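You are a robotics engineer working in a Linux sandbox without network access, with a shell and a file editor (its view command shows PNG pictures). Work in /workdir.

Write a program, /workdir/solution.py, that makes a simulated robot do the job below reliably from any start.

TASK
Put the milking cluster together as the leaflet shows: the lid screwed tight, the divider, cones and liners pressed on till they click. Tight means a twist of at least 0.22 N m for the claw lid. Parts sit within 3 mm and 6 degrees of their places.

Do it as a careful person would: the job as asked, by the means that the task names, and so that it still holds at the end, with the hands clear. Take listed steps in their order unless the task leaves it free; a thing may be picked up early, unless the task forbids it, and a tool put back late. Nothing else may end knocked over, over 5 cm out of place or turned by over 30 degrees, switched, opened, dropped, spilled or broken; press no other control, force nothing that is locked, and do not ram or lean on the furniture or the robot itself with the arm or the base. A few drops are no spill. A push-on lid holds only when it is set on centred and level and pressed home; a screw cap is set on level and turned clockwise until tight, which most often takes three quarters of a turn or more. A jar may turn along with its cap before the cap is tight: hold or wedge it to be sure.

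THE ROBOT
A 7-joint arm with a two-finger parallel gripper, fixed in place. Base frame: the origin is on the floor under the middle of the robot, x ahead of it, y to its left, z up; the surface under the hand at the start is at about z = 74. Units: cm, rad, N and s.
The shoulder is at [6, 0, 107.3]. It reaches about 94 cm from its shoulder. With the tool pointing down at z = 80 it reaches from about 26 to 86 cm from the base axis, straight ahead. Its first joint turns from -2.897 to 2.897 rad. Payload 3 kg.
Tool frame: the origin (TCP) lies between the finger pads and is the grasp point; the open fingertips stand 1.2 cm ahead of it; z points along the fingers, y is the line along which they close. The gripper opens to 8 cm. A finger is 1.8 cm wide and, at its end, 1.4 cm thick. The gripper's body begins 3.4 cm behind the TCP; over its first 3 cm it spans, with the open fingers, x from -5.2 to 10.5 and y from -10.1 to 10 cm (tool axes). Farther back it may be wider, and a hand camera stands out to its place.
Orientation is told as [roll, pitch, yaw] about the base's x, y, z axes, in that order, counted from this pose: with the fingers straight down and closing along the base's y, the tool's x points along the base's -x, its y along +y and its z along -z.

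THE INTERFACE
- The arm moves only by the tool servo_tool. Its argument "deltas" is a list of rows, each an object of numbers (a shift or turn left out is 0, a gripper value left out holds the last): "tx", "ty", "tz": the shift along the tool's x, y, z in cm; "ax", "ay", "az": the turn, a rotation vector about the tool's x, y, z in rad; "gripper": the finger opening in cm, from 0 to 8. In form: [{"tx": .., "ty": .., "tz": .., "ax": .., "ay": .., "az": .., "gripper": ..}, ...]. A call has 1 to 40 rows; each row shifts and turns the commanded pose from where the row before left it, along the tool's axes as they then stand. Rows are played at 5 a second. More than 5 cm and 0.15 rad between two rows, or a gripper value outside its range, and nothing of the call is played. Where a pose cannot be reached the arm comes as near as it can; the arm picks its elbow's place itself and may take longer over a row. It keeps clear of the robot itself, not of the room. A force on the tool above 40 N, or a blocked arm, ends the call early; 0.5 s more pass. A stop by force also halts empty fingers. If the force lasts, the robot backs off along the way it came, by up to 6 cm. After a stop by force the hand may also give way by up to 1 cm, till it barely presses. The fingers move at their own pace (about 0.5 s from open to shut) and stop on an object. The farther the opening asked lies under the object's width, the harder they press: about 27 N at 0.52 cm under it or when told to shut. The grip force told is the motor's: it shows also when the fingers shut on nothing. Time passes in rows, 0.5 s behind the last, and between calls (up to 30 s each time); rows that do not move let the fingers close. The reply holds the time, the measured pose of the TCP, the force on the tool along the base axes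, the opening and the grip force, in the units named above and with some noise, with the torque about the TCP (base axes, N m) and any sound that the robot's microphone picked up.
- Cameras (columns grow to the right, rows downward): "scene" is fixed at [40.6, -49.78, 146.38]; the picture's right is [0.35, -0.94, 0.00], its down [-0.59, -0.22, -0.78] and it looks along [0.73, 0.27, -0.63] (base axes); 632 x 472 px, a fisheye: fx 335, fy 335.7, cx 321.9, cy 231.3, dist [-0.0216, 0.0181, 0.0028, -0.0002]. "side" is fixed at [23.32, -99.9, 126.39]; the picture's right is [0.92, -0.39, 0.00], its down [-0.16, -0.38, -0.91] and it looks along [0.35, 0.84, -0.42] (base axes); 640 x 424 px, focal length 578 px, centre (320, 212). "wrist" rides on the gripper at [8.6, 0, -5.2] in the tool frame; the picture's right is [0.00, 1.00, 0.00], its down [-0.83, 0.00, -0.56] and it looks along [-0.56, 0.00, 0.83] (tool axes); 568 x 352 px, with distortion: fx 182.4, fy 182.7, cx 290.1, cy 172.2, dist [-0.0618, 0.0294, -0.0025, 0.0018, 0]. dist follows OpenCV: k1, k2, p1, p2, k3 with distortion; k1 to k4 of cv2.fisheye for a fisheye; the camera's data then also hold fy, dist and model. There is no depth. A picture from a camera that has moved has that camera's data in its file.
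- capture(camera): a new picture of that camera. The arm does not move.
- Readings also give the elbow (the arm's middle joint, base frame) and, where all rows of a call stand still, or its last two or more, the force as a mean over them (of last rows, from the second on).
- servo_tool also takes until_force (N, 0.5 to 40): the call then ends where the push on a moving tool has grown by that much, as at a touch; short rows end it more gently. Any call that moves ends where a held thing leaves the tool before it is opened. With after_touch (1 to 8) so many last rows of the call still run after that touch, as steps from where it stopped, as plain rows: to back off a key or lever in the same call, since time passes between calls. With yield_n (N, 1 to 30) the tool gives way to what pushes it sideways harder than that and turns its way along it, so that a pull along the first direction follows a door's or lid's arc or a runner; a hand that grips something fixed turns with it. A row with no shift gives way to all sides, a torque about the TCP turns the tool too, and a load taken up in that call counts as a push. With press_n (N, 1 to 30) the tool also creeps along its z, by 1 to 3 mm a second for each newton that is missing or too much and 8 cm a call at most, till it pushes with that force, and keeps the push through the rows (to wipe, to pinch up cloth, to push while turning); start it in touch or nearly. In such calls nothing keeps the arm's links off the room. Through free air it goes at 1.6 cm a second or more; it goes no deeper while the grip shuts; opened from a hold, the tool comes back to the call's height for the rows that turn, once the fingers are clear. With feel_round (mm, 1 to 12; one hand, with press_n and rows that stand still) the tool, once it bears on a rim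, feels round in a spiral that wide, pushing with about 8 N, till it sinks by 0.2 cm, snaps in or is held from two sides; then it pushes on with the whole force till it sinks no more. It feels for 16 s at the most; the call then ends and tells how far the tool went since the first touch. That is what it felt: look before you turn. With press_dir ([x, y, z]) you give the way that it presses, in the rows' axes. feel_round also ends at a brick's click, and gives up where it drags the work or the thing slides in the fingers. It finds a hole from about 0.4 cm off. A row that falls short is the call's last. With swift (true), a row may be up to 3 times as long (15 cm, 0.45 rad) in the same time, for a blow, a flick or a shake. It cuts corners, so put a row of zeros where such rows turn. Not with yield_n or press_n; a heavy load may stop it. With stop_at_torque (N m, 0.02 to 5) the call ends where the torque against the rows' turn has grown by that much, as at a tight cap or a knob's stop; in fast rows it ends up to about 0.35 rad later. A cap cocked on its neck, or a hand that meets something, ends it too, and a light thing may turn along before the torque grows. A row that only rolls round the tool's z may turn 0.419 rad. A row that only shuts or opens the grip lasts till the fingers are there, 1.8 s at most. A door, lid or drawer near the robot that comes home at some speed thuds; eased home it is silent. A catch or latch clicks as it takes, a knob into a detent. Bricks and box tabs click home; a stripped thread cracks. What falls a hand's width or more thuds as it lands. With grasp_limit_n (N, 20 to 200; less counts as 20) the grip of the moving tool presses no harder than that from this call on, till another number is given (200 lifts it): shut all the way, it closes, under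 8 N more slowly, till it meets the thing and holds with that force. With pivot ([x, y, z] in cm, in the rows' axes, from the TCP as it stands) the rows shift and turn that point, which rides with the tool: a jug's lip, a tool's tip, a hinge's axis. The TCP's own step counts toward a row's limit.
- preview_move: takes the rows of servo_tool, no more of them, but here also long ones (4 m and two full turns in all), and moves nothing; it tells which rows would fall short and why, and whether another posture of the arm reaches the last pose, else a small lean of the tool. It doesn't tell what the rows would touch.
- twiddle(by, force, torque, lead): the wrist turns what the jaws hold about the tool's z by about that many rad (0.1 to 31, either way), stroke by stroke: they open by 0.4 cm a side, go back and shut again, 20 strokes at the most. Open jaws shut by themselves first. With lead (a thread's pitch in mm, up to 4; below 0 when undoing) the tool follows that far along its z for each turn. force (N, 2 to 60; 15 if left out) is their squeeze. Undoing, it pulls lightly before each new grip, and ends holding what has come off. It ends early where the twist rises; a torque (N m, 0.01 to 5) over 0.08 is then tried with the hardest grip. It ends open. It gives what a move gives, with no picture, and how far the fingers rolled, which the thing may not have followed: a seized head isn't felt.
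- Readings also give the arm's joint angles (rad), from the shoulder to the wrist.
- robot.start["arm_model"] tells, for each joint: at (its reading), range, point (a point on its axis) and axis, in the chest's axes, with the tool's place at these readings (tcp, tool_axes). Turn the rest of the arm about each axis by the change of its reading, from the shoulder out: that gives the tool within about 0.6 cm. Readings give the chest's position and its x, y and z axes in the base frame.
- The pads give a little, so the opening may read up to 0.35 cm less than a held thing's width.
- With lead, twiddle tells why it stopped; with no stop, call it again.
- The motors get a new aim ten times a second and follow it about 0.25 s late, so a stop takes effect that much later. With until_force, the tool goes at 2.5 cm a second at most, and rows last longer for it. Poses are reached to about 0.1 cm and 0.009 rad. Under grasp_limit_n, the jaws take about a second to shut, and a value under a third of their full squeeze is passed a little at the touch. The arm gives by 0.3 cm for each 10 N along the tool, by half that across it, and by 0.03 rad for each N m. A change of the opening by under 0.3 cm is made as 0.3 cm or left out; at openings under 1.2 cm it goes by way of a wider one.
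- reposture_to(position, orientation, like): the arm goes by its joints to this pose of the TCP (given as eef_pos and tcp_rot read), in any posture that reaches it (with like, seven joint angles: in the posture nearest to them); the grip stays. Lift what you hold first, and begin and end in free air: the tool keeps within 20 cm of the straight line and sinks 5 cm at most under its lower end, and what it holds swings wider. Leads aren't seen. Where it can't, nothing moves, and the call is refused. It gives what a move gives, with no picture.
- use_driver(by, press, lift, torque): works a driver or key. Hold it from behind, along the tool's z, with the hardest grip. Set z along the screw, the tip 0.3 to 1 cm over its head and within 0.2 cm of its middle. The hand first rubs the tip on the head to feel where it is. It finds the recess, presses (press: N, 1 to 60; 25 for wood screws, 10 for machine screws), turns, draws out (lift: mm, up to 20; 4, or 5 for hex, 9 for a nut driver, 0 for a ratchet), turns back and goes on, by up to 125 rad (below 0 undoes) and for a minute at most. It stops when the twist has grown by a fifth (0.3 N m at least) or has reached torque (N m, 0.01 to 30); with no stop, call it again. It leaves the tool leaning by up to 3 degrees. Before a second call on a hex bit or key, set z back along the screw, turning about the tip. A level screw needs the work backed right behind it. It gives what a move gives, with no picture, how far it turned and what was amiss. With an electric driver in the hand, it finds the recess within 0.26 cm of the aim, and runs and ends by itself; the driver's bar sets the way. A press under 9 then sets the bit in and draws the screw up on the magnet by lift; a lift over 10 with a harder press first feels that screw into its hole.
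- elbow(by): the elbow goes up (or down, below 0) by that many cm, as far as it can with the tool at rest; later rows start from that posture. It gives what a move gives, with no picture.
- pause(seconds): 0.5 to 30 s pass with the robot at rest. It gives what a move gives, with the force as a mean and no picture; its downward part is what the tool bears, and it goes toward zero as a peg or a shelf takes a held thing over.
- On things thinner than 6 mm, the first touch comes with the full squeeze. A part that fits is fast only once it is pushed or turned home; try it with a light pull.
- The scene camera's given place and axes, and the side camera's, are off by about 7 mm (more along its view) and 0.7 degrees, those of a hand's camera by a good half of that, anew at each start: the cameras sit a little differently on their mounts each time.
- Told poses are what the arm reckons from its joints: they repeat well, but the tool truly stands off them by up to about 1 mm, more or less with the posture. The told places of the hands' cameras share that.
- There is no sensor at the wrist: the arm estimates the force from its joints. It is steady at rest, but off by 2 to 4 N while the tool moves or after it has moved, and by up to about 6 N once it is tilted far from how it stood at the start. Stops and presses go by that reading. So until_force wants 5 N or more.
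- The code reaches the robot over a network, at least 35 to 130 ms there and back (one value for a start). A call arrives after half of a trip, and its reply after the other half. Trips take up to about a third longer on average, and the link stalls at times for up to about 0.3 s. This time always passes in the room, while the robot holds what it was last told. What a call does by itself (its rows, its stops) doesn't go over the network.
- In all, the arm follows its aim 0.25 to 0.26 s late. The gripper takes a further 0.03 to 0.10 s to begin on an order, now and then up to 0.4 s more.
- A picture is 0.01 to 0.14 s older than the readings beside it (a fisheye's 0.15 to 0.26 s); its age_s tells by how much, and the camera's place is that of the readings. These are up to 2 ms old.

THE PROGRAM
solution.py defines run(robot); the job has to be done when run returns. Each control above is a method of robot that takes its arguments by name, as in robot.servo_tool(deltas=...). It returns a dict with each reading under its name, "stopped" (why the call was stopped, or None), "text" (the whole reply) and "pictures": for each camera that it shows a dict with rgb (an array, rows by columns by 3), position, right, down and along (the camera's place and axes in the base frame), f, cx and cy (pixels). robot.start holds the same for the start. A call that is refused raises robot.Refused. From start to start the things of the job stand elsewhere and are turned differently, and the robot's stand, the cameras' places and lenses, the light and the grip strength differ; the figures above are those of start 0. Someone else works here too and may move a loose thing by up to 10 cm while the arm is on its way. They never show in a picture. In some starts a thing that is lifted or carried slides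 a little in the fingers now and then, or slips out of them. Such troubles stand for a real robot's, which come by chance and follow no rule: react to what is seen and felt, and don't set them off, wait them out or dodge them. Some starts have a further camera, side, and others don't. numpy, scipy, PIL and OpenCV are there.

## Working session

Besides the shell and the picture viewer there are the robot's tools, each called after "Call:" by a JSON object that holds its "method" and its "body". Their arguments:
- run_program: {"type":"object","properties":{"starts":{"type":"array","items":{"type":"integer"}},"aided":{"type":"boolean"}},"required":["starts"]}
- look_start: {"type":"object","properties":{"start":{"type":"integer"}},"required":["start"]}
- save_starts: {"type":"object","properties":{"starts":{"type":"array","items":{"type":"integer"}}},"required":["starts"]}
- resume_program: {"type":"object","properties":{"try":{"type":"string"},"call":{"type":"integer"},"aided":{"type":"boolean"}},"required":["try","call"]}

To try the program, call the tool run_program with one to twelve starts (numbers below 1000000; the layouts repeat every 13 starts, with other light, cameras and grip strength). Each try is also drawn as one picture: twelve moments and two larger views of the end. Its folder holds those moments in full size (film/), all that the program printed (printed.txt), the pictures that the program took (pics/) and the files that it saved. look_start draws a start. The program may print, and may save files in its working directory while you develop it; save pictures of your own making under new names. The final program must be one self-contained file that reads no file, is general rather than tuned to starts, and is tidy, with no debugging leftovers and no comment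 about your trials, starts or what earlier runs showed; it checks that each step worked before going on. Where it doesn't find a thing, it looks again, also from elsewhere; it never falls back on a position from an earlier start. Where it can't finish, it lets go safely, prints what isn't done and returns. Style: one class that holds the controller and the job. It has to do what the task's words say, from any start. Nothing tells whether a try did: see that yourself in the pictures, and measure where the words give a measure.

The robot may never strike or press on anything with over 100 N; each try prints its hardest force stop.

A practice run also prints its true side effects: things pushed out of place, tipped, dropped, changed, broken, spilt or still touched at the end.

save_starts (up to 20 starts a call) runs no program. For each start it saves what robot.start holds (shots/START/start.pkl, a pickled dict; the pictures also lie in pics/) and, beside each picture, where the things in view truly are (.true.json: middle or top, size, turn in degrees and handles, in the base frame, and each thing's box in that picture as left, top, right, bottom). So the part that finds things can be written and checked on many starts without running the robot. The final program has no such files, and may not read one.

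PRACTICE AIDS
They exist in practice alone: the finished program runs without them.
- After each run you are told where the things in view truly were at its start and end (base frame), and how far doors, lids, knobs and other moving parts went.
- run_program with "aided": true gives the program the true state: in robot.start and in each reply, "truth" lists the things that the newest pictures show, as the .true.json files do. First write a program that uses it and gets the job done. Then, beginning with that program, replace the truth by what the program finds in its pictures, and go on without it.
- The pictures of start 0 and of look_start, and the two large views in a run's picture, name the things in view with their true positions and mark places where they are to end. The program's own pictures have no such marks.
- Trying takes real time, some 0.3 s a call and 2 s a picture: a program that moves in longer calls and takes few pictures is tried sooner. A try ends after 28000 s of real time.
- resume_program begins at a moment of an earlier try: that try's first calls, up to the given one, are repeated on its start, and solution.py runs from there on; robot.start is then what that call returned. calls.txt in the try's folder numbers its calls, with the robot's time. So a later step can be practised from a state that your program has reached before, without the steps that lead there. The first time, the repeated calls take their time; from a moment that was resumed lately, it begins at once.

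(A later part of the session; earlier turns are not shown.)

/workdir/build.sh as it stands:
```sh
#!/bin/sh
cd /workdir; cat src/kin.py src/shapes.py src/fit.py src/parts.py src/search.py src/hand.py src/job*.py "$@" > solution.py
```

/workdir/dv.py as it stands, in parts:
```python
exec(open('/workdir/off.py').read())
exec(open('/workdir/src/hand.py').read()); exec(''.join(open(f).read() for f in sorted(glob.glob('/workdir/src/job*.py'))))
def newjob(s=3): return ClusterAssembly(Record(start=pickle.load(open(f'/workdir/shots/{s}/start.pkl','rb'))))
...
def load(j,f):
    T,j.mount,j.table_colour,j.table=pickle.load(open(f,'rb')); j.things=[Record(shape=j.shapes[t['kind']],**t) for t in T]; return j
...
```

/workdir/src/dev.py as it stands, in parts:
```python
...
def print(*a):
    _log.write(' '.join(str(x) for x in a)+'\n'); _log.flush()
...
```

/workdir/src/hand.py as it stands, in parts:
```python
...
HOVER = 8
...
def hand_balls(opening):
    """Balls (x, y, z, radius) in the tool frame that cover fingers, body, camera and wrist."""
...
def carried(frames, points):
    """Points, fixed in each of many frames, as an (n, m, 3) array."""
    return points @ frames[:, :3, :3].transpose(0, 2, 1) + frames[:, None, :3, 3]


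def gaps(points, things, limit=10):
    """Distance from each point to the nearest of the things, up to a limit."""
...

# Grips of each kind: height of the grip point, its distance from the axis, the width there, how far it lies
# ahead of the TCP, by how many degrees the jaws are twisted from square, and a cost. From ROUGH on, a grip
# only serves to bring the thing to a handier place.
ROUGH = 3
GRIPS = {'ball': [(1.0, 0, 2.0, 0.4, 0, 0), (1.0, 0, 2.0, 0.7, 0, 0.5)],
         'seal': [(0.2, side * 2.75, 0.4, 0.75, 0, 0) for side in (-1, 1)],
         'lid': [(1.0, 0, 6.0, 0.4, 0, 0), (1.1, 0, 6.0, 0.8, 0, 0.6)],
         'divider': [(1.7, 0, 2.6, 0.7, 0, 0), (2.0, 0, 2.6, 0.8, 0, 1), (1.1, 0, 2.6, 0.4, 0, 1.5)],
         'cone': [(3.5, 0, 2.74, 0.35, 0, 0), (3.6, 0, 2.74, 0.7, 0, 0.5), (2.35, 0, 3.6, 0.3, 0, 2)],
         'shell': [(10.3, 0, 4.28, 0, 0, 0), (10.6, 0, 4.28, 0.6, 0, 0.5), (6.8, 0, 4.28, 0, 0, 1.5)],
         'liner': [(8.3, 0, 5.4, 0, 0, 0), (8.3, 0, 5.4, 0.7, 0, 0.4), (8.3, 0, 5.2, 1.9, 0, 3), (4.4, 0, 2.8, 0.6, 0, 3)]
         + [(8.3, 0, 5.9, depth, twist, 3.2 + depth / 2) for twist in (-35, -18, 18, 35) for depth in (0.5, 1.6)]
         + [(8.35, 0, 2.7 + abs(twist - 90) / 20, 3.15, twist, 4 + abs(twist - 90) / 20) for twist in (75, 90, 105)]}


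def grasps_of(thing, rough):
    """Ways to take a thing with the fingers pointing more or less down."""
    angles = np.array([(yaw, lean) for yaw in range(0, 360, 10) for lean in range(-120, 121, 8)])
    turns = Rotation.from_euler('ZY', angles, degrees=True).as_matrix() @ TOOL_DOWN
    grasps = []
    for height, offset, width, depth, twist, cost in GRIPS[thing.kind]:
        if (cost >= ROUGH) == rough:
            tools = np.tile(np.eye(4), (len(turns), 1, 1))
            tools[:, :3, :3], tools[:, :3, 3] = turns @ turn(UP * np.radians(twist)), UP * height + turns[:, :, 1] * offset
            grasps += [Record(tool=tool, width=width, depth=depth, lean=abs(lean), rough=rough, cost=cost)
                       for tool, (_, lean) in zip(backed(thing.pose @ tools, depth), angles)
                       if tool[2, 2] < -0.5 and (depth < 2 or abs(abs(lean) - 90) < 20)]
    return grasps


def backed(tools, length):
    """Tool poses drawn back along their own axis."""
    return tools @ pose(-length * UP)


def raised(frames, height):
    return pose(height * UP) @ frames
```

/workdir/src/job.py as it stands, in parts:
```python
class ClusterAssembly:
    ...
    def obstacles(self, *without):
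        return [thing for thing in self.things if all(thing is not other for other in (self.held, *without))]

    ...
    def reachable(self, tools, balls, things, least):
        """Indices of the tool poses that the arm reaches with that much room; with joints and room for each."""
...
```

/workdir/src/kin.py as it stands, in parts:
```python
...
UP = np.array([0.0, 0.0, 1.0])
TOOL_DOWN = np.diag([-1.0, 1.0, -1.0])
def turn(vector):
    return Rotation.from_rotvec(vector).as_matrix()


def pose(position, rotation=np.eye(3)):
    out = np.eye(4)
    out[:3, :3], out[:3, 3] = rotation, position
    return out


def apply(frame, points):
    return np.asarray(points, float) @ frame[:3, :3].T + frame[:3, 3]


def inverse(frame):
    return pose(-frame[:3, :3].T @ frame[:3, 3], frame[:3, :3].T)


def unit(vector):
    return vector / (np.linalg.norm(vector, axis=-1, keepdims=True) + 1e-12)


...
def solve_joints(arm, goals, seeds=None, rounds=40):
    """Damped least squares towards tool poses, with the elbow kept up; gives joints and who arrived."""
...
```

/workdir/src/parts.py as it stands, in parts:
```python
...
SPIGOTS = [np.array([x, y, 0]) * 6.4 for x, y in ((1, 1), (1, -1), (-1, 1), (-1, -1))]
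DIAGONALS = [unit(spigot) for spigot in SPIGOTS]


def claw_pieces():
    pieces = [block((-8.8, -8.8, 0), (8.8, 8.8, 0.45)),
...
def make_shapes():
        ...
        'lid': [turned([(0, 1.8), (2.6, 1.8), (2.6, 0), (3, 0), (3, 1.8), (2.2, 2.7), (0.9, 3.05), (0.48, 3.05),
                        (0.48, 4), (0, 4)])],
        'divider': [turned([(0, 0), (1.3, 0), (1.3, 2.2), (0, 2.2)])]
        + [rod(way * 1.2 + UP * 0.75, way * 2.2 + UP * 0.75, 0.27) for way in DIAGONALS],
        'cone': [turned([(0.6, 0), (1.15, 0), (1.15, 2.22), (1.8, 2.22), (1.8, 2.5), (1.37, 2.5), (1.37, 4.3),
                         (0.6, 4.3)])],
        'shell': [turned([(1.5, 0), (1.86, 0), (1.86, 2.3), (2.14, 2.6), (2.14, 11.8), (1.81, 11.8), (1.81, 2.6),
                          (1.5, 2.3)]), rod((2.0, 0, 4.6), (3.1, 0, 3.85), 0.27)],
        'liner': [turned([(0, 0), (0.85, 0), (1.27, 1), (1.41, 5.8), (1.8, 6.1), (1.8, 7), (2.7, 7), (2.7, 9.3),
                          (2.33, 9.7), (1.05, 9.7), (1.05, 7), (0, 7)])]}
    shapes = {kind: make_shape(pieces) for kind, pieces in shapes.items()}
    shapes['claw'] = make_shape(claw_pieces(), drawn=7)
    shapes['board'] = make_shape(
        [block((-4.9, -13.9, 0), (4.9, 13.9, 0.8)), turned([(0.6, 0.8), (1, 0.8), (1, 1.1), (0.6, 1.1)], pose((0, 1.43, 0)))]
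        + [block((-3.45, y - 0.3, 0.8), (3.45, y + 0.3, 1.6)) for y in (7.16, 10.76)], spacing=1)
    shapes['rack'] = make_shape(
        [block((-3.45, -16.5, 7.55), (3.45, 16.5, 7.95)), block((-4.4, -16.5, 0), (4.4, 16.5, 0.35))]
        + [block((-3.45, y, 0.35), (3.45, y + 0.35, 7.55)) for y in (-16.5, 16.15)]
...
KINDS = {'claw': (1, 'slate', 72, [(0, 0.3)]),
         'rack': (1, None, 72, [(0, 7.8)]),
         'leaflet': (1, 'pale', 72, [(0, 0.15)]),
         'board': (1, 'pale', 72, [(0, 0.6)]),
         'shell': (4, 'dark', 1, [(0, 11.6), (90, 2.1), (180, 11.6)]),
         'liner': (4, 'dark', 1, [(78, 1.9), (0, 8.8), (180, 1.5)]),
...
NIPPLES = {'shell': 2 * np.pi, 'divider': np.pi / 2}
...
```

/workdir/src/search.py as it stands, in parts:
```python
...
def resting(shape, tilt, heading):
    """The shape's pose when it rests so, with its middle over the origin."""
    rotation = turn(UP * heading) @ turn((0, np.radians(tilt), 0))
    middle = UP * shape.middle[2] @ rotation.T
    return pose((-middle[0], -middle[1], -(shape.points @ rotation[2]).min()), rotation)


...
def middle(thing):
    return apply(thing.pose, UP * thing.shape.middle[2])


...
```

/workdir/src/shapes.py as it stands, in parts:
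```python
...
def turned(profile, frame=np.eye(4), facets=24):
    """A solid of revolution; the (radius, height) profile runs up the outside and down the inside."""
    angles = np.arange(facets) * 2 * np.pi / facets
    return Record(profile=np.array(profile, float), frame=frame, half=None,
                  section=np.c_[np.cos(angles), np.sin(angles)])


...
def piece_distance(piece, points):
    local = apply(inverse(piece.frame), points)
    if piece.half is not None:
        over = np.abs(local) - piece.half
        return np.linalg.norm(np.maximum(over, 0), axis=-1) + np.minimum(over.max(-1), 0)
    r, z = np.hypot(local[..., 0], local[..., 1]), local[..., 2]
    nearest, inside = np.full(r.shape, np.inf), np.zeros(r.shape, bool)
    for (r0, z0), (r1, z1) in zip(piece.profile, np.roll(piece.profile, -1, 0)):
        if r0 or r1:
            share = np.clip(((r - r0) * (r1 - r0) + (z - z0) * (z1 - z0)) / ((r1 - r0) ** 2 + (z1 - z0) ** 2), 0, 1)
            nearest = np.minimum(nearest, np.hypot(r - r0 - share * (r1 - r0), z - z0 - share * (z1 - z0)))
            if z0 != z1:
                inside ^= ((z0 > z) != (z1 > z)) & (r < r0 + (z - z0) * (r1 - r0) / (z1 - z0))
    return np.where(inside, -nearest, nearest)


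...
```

View /workdir/v/a.png

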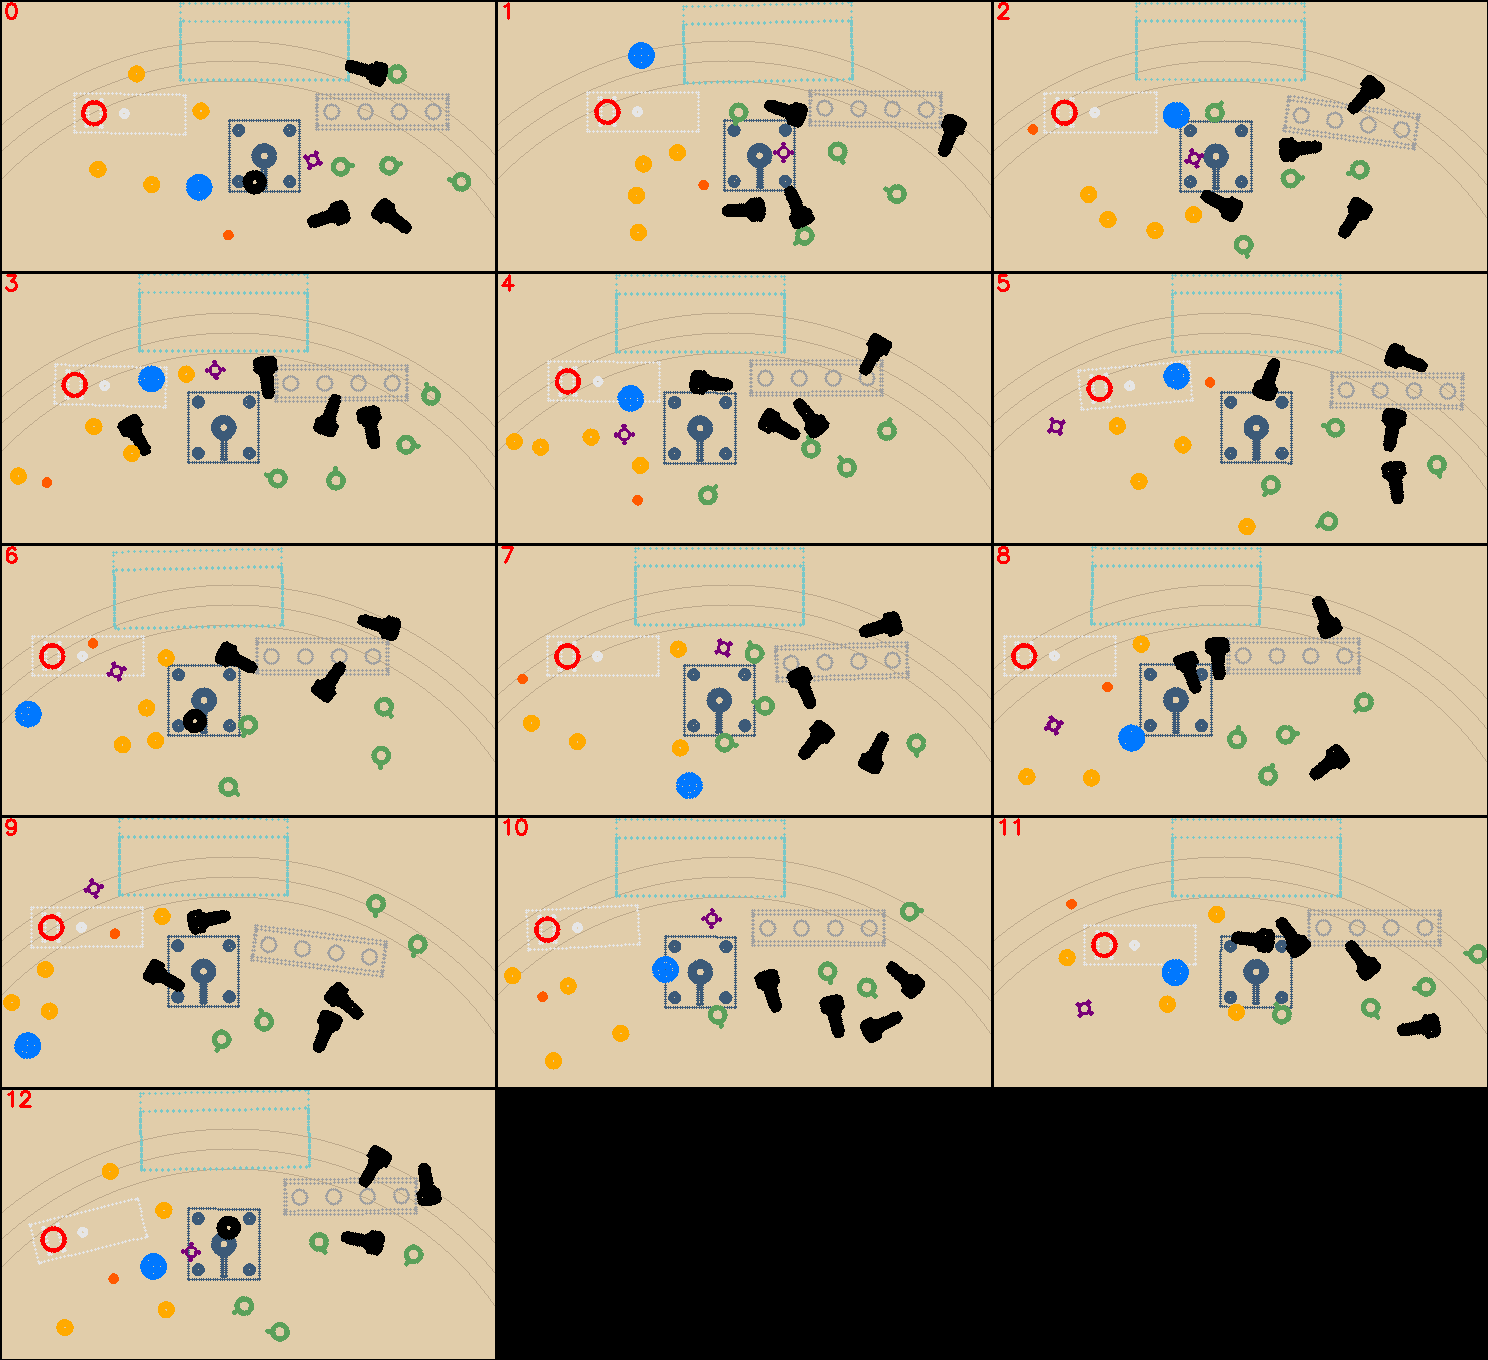

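```bash
cd /workdir && cp -r src src_v0 && python - <<'EOF'
import re
p='src/shapes.py'; s=open(p).read()
s=s.replace("local = apply(inverse(piece.frame), points)","local = apply(np.linalg.inv(piece.frame), points)")
open(p,'w').write(s)

p='src/parts.py'; s=open(p).read()
s=s.replace("""DIAGONALS = [unit(spigot) for spigot in SPIGOTS]
""","""DIAGONALS = [unit(spigot) for spigot in SPIGOTS]
LINER = [(0, 0), (0.85, 0), (1.27, 1), (1.41, 5.8), (1.8, 6.1), (1.8, 7), (2.7, 7), (2.7, 9.3), (2.33, 9.7), (1.05, 9.7),
         (1.05, 7), (0, 7)]
""")
s=s.replace("""[turned([(0, 0), (0.85, 0), (1.27, 1), (1.41, 5.8), (1.8, 6.1), (1.8, 7), (2.7, 7), (2.7, 9.3),
                          (2.33, 9.7), (1.05, 9.7), (1.05, 7), (0, 7)])]}""","[turned(LINER)]}")
s+='''
# The leaflet's steps in their order. Each has its places on the claw and the height of the part's foot there; above
# that, the heights at which it meets its mate and at which the hand lets go; and how many degrees the hand may lean.
STEPS = {kind: Record(places=SPIGOTS if KINDS[kind][0] == 4 else [np.zeros(3)], home=home, entry=entry, let_go=let_go,
                      lean=lean)
         for kind, home, entry, let_go, lean in (('ball', 2.2, 3.3, 3.3, 40), ('seal', 4.5, 1.0, 1.35, 32),
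                                                 ('lid', 4.9, 0.6, 0, 0), ('divider', 7.9, 1.0, 0, 16),
                                                 ('cone', 4.0, 1.6, 0, 16), ('shell', 6.5, 1.8, 0, 24),
                                                 ('liner', 11.3, 7.0, 3.2, 96))}
'''
open(p,'w').write(s)

p='src/hand.py'; s=open(p).read()
a=s.index('# Grips of each kind'); b=s.index('def backed')
s=s[:a]+'''# Grips of each kind: height of the grip point, its distance from the axis, the width there, how far it lies
# ahead of the TCP, by how many degrees the jaws are twisted from square, and a cost. From ROUGH on, a grip
# only serves to bring the thing to a handier place.
ROUGH = 2
GRIPS = {'ball': [(1.0, 0, 2.0, 0.4, 0, 0), (1.0, 0, 2.0, 0.7, 0, 0.5)],
         'seal': [(0.2, side * 2.75, 0.4, depth, 0, cost) for side in (-1, 1) for depth, cost in ((0.75, 0), (1.1, 1))],
         'lid': [(1.0, 0, 6.0, 0.4, 0, 0), (1.1, 0, 6.0, 0.8, 0, 0.6)],
         'divider': [(1.7, 0, 2.6, 0.7, 0, 0), (2.0, 0, 2.6, 0.8, 0, 1), (1.1, 0, 2.6, 0.4, 0, 2)],
         'cone': [(3.5, 0, 2.74, 0.35, 0, 0), (3.6, 0, 2.74, 0.7, 0, 0.5), (2.35, 0, 3.6, 0.3, 0, 2)],
         'shell': [(10.3, 0, 4.28, 0, 0, 0), (10.6, 0, 4.28, 0.6, 0, 0.5), (6.8, 0, 4.28, 0, 0, 2)],
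         'liner': [(8.3, 0, 5.4, 0, 0, 0), (8.3, 0, 5.4, 0.7, 0, 0.4), (8.3, 0, 5.2, 1.9, 0, 2), (4.4, 0, 2.8, 0.6, 0, 2)]
         + [(8.3, 0, 5.9, depth, twist, 2.2 + depth / 2) for twist in (-35, -18, 18, 35) for depth in (0.5, 1.6)]
         + [(8.35, 0, 2.7 + abs(twist - 90) / 20, 3.15, twist, 3 + abs(twist - 90) / 20) for twist in (75, 90, 105)]}


def grasps_of(thing, exact):
    """Ways to take a thing with the fingers pointing more or less down.

    `hold` is the tool's pose in the thing's frame; a round thing's frame is taken to be turned to suit the grasp."""
    most = STEPS[thing.kind].lean if exact else 120
    angles = np.array([(yaw, lean) for yaw in range(0, 360, 10) for lean in range(-most, most + 1, 8)])
    spins, leans = (Rotation.from_euler('ZY', angles * keep, degrees=True).as_matrix() for keep in ((1, 0), (0, -1)))
    grasps = []
    for height, offset, width, depth, twist, cost in GRIPS[thing.kind]:
        for (yaw, lean), spin, leant in zip(angles, spins, leans) if cost < ROUGH or not exact else ():
            if thing.pose[2, :3] @ spin @ leant[:, 2] > 0.5 and (depth < 2 or abs(abs(lean) - 90) < 20):
                hold = backed(pose((0, offset, height), leant @ TOOL_DOWN @ turn(UP * np.radians(twist))), depth)
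                unseen = {'shell': np.cos(np.radians(yaw)) > -0.5, 'liner': lean < 0}.get(thing.kind, 0)
                grasps.append(Record(tool=thing.pose @ pose(0, spin) @ hold, width=width, depth=depth, rough=cost >= ROUGH,
                                     hold=pose(0, spin) @ hold if thing.kind in NIPPLES else hold,
                                     cost=cost + 0.8 * exact * unseen))
    return grasps


def spun(frame, count):
    """A frame in so many even turns about its own axis."""
    return np.array([frame @ pose(0, turn(UP * 2 * np.pi * k / count)) for k in range(count)])


'''+s[b:]
open(p,'w').write(s)
EOF
cat > src/job3.py <<'EOF'

    # ------------------------------------------------------------ planning

    def movable(self, thing):
        return thing.seat is None and thing.kind not in ('claw', 'leaflet', 'board') and thing.moves < 4

    def rate(self, tools, width, opening, things):
        """Rates tool poses for taking or leaving a thing: the open hand goes along its axis, the shut one straight up.

        Gives those that can be used, each with a cost and with the movable things that are in its way."""
        wide, shut = hand_balls(opening), hand_balls(width + 0.6)
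        index, joints, _ = self.reachable(tools, wide, [thing for thing in things if not self.movable(thing)], 0.08)
        if not len(index):
            return []
        tools = tools[index]
        back, usable = solve_joints(self.arm, backed(tools, HOVER), joints, 12)
        above, lifted = solve_joints(self.arm, raised(tools, HOVER), joints, 12)
        sweeps = [(wide, backed(tools, away)) for away in (0, 1.5, 4, HOVER)] + [(shut, raised(tools, up)) for up in (0, 2.5, 6)]
        centres = np.hstack([carried(frames, balls[:, :3]) for balls, frames in sweeps])
        radii = np.concatenate([balls[:, 3] for balls, _ in sweeps])
        wanted = np.where(radii > 1.35, 1.5, 0.7)
        tightness = np.maximum(0, wanted + radii + self.table - centres[..., 2])[:, radii > 1.35].max(1)
        usable &= lifted
        blockers = [[] for _ in index]
        for thing in things:
            room = gaps(centres, [thing], 6.5) - radii
            hit = room.min(1) < (0.15 if self.movable(thing) else 0.05)
            tightness = np.maximum(tightness, (wanted - room).max(1) * ~hit)
            usable &= ~hit | self.movable(thing)
            for k in np.flatnonzero(hit):
                blockers[k].append(thing)
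        strain = sum(np.maximum(0, 0.35 - np.minimum(q - self.arm.low, self.arm.high - q)).sum(1) for q in (joints, back))
        cost = 1.2 * tightness + 1.5 * (1 + tools[:, 2, 2]) + strain + 0.1 * np.abs(back - self.joints).max(1)
        return [Record(index=index[k], tool=tools[k], cost=cost[k], blockers=blockers[k], back=back[k], above=above[k],
                       opening=opening) for k in np.flatnonzero(usable)]

    def effort(self, option):
        """An option's cost, with that of moving things out of its way."""
        return option.cost + sum(4 + 2 * thing.moves + 3 * (thing.kind == 'rack') for thing in option.blockers)

    def free_grasps(self, thing, exact):
        """The usable grasps of a thing, the best first."""
        found, every = [], grasps_of(thing, exact)
        for width in {grasp.width for grasp in every}:
            grasps = [grasp for grasp in every if grasp.width == width]
            tools = np.array([grasp.tool for grasp in grasps])
            for spare in (2.0, 1.0):
                opening = min(8, width + spare)
                balls = [(hand_balls(opening), away) for away in (0, 1.5, 4)] + [(hand_balls(width + 0.6), 0)]
                fits = np.flatnonzero(np.min([self.room(carried(backed(tools, away), each[:, :3]), each[:, 3], [thing])[0]
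                                              for each, away in balls], 0) > 0.05)
                for option in self.rate(tools[fits], width, opening, self.obstacles(thing)):
                    grasp = grasps[fits[option.index]]
                    option.cost += grasp.cost + (2 - spare) * 0.7 + thing.failures * np.cos(1e3 * grasp.tool.sum())
                    found.append(Record(**{**vars(grasp), **vars(option)}))
        return sorted(found, key=self.effort)

    def placings(self, thing, holds, width, task):
        """For each way of holding the thing, the best way to bring it to one of the task's goals, or None."""
        others = self.obstacles(thing)
        tools = (task.goals[None] @ np.array(holds)[:, None]).reshape(-1, 4, 4)
        best = [None] * len(holds)
        for option in self.rate(tools, width, min(8, width + 1), others):
            which, k = divmod(option.index, len(task.goals))
            option.goal, option.cost = task.goals[k], option.cost + task.costs[k]
            if best[which] is None or self.effort(option) < self.effort(best[which]):
                best[which] = option
        return best

    def plan(self, thing, task):
        """The cheapest grasp, with the placing that goes with it, by which the thing gets to a goal of the task."""
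        grasps = {}
        for grasp in self.free_grasps(thing, task.seat is not None):
            grasps.setdefault((grasp.hold + 1e-4).round(2).tobytes(), grasp)
        grasps, plans = list(grasps.values()), []
        while grasps and not any(self.effort(plan) < self.effort(grasps[0]) + 1 for plan in plans):
            batch = [grasp for grasp in grasps if grasp.width == grasps[0].width][:12]
            grasps = [grasp for grasp in grasps if not any(grasp is other for other in batch)]
            for grasp, placing in zip(batch, self.placings(thing, [grasp.hold for grasp in batch], batch[0].width, task)):
                if placing:
                    plans.append(Record(thing=thing, task=task, grasp=grasp, cost=grasp.cost + placing.cost,
                                        blockers=grasp.blockers + placing.blockers))
        return min(plans, key=self.effort, default=None)

    def seats(self, kind):
        step = STEPS[kind]
        return [self.claw.pose @ pose(place + UP * step.home, turn(UP * np.pi)) for place in step.places]

    def seat_task(self, kind, seat):
        """The poses in which a part may be let go on its seat."""
        turns = spun(raised(seat, STEPS[kind].let_go), {'shell': 1, 'divider': 4}.get(kind, 24))
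        drops = (0, 0.2, 0.4, 0.6) if kind in ('ball', 'seal') else (0, 0.8) if kind == 'liner' else (0,)
        return Record(seat=seat, goals=np.vstack([raised(turns, drop) for drop in drops]),
                      costs=np.repeat(drops, len(turns)) * 2)

    def spare_task(self, thing, avoid=()):
        """Poses on free and handy spots of the table, away from the claw and from some other points."""
        spots = np.stack(np.meshgrid(np.arange(*self.extent[:2], 2), np.arange(*self.extent[2:], 2), self.table), -1)
        spots = spots.reshape(-1, 3)
        out = spots[:, :2] - self.arm.points[0, :2]
        others, size = self.obstacles(thing), 5.5 if thing.kind == 'liner' else 3
        low, high = (gaps(spots + UP * height, others, 15) - size for height in (1, 11))
        merit = (np.minimum(low, 6) / 2 + np.minimum(high, 10) / 3 - np.abs(np.linalg.norm(out, axis=1) - 62) / 10
                 - 10 * (low < 1.5) - np.linalg.norm(spots - middle(thing), axis=1) / 60)
        for point, least in [(self.claw.pose[:3, 3], 27)] + [(point, 18) for point in avoid]:
            merit -= np.maximum(0, least - np.linalg.norm((spots - point)[:, :2], axis=1)) / 2
        goals, costs, best = [], [], merit.max()
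        for _ in range(6):
            k = merit.argmax()
            if thing.kind == 'liner':
                for off in np.radians((0, -45, 45, -90, 90)):
                    rest = resting(thing.shape, 78, np.arctan2(out[k, 1], out[k, 0]) + np.pi + off)
                    goals += list(spun(pose(spots[k]) @ rest, 2))
                    costs += [(best - merit[k] + abs(off)) / 2] * 2
            else:
                goals += list(spun(pose(spots[k]), 12))
                costs += [(best - merit[k]) / 2] * 12
            merit[np.linalg.norm(spots - spots[k], axis=1) < 7] = -np.inf
        return Record(seat=None, goals=raised(np.array(goals), 0.15), costs=np.array(costs))
EOF
cat > d4.py <<'EOF'
exec(open('dv.py').read())
j=newjob()
load(j,'v/world3.pkl'); j.claw=j.things[0]; fix=[t for t in j.things if t.kind in ('claw','leaflet')]
def ghost(k,p,seat=True): return Record(kind=k,shape=j.shapes[k],pose=p,seat=p if seat else None,moves=0,failures=0)
for t in fix: t.moves=0
G=[ghost(k,s) for k in STEPS if k!='liner' for s in j.seats(k)]
S=j.seats('liner')
for r in (54,62,70):
  for si in (0,1,2,3):
    o=[]; t0=time.time()
    for off in range(0,360,45):
        b=-0.55; spot=np.array([6+r*np.cos(b),r*np.sin(b),74])
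        t=ghost('liner',pose(spot)@resting(j.shapes['liner'],78,b+np.pi+np.radians(off)),False)
        j.things=fix+G+[ghost('liner',s) for s in S[:si]]+[t]
        p=j.plan(t,j.seat_task('liner',S[si]))
        o.append('%d:none'%off if not p else '%d:%.1f/l%.0f'%(off,p.cost,np.degrees(np.arctan2(p.grasp.hold[0,2],-p.grasp.hold[2,2]))))
    print(r,si,' '.join(o),'t%.1f'%((time.time()-t0)/8))
EOF
OMP_NUM_THREADS=1 python d4.py
```

```text
54 0 0:1.5/l48 45:1.0/l32 90:0.9/l32 135:0.9/l32 180:0.9/l40 225:0.9/l32 270:0.9/l40 315:0.9/l32 t0.6
54 1 0:1.3/l64 45:1.0/l32 90:0.9/l32 135:0.9/l32 180:0.9/l40 225:0.9/l32 270:0.9/l40 315:0.9/l32 t0.5
54 2 0:1.4/l64 45:1.0/l32 90:0.9/l32 135:0.9/l32 180:1.0/l40 225:0.9/l32 270:0.9/l40 315:0.9/l32 t0.6
54 3 0:1.3/l64 45:1.0/l32 90:0.9/l32 135:0.9/l32 180:1.0/l40 225:0.9/l32 270:0.9/l40 315:0.9/l32 t0.6
62 0 0:1.5/l48 45:1.0/l32 90:0.9/l32 135:1.0/l40 180:1.6/l56 225:1.0/l40 270:0.9/l32 315:0.9/l40 t0.5
62 1 0:1.3/l64 45:1.0/l32 90:0.9/l32 135:1.0/l40 180:1.2/l64 225:1.0/l40 270:0.9/l32 315:0.9/l40 t0.6
62 2 0:1.4/l64 45:1.0/l40 90:0.9/l32 135:1.0/l40 180:1.3/l64 225:1.0/l40 270:0.9/l40 315:0.9/l40 t0.5
62 3 0:1.3/l64 45:1.0/l32 90:0.9/l32 135:1.0/l40 180:1.2/l64 225:1.0/l40 270:0.9/l40 315:0.9/l40 t0.6
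70 0 0:1.3/l48 45:0.9/l32 90:0.9/l32 135:1.6/l56 180:2.4/l64 225:1.6/l56 270:0.9/l32 315:0.9/l32 t0.5
70 1 0:1.3/l48 45:0.9/l32 90:0.9/l32 135:1.2/l64 180:1.5/l80 225:1.2/l64 270:0.9/l32 315:0.9/l32 t0.5
70 2 0:1.3/l48 45:1.0/l40 90:0.9/l32 135:1.3/l64 180:1.7/l80 225:1.3/l64 270:0.9/l32 315:0.9/l40 t0.5
70 3 0:1.3/l48 45:1.0/l40 90:0.9/l32 135:1.2/l64 180:1.6/l80 225:1.2/l64 270:0.9/l32 315:0.9/l32 t0.5
```

```bash
cd /workdir && wc -l src/*.py && grep -n "STEPS" src/*.py | head -20
cat runs/014_start3/log.txt 2>/dev/null | cut -c1-220 | tail -30; ls runs
```

```text
   15 src/dev.py
   87 src/explore.py
  163 src/fit.py
  102 src/hand.py
  129 src/job.py
   56 src/job2.py
  119 src/job3.py
   96 src/kin.py
   80 src/parts.py
  129 src/search.py
   88 src/shapes.py
 1064 total
src/hand.py:76:    most = STEPS[thing.kind].lean if exact else 120
src/job3.py:86:        step = STEPS[kind]
src/job3.py:91:        turns = spun(raised(seat, STEPS[kind].let_go), {'shell': 1, 'divider': 4}.get(kind, 24))
src/parts.py:75:STEPS = {kind: Record(places=SPIGOTS if KINDS[kind][0] == 4 else [np.zeros(3)], home=home, entry=entry, let_go=let_go,
grip t 231.2 p [67.94, 25.1, 76.77] r [0.003, 0.002, 0.504] F [0.3, -0.3, 1.2] M [0.33, -0.04, 0.05] g 3.6 28.6 stop  {'mean force': [-0.49, -0.5, 1.94], 'stops so far': '1, the hardest at 43 N'}
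  truth {'name': 'teat cup liner', 'centre': [64.8, 23.3, 76.1], 'yaw': 167.0, 'tilt': 77, 'foot_top_z': [71.9, 80.3]}
lay t 240.7 p [48.84, 26.12, 76.94] r [-0.005, 0.001, -2.632] F [0.4, -0.9, 1.5] M [0.44, 0.16, -0.05] g 3.6 28.9 stop  {'stops so far': '1, the hardest at 43 N'}
  truth {'name': 'teat cup liner', 'centre': [52.0, 27.9, 76.3], 'yaw': -14.0, 'tilt': 77, 'foot_top_z': [72.1, 80.5]}
  truth {'name': 'teat cup liner', 'centre': [52.0, 27.9, 76.1], 'yaw': -12.0, 'tilt': 77, 'foot_top_z': [71.9, 80.3]}
[[ 0.67  0.48  0.56]
 [ 0.37 -0.88  0.31]
 [ 0.64  0.   -0.76]]
no ik [43.24 22.95 84.44]
at liner t 248.0 p [48.85, 26.06, 76.75] r [-0.002, 0.705, -2.632] F [1.3, 0.7, 1.3] M [0.0, 0.17, -0.02] g 7.94 0.0 stop  {'stops so far': '1, the hardest at 43 N'}
grip t 249.8 p [48.92, 26.05, 76.81] r [-0.004, 0.704, -2.632] F [1.2, -1.3, 1.7] M [0.3, 0.18, -0.09] g 3.6 28.0 stop  {'mean force': [1.25, -0.11, 2.19], 'stops so far': '1, the hardest at 43 N'}
  truth {'name': 'teat cup liner', 'centre': [52.4, 27.9, 76.1], 'yaw': -13.0, 'tilt': 77, 'foot_top_z': [71.9, 80.3]}
lift t 251.2 p [48.8, 26.11, 86.73] r [0.007, 0.7, -2.635] F [0.7, 0.5, -0.6] M [-0.04, 0.0, 0.03] g 3.6 27.5 stop  {'stops so far': '1, the hardest at 43 N'}
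  truth {'name': 'teat cup liner', 'centre': [52.3, 28.0, 86.0], 'yaw': -12.0, 'tilt': 77, 'foot_top_z': [81.8, 90.2]}
[[ -0.8    0.     0.6   60.64]
 [ -0.     1.    -0.     8.42]
 [ -0.6   -0.    -0.8  101.85]
 [  0.     0.     0.     1.  ]]
refused it found no way there; nothing moved
over t 256.7 p [54.67, 17.42, 102.25] r [0.534, 0.042, -1.335] F [-0.1, -0.6, 0.3] M [0.39, 0.04, 0.12] g 3.6 27.8 stop  {'out of reach, approached as far as the arm can': 'row 11 (row 11: joint 7 at its end (1 is at the
  truth {'name': 'teat cup liner', 'centre': [55.6, 20.2, 99.7], 'yaw': 113.0, 'tilt': 48, 'foot_top_z': [93.7, 105.7]}
   z 95.85 [55.39, 16.63, 100.01] [0.1, -0.8, 1.2]  {} 3.6
   z 95.45 [55.39, 16.63, 100.01] [0.0, -0.7, 1.2]  {} 3.6
   z 95.05 [57.1, 14.88, 98.18] [0.7, -0.5, 0.8]  {} 3.6
   z 94.65 [57.34, 14.53, 98.22] [0.5, 0.3, 0.2]  {} 3.6
   z 94.25 [59.34, 10.28, 95.37] [-7.8, 19.3, 26.8]  {} 3.69
   z 93.85 [59.46, 10.36, 95.56] [0.5, 3.3, 5.1] stopped in row 3: the force on the tool  {} 3.63
  truth {'name': 'teat cup liner', 'centre': [59.4, 10.8, 91.6], 'yaw': 162.0, 'tilt': 7, 'foot_top_z': [86.4, 96.8]}
  truth {'name': 'teat cup liner', 'centre': [79.4, -8.7, 76.1], 'yaw': -153.0, 'tilt': 77, 'foot_top_z': [72.2, 80.1]}
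  truth {'name': 'teat cup liner', 'centre': [79.4, -8.7, 76.1], 'yaw': -153.0, 'tilt': 77, 'foot_top_z': [72.2, 80.1]}
002_start0
003_start0
003_start11
003_start3
004_start0
004_start1
004_start10
004_start11
004_start2
004_start3
004_start4
004_start5
004_start6
004_start7
004_start8
004_start9
005_start3
006_start3
007_start3
008_start3
009_start3
010_start3
011_start3
012_start3
013_start3
014_start3
015_start3
016_start3
017_start3
018_start3
019_start3
020_start3
021_start12
022_start13
022_start14
022_start15
022_start17
022_start18
022_start19
022_start20
022_start21
022_start22
022_start23
022_start24
023_start3
```

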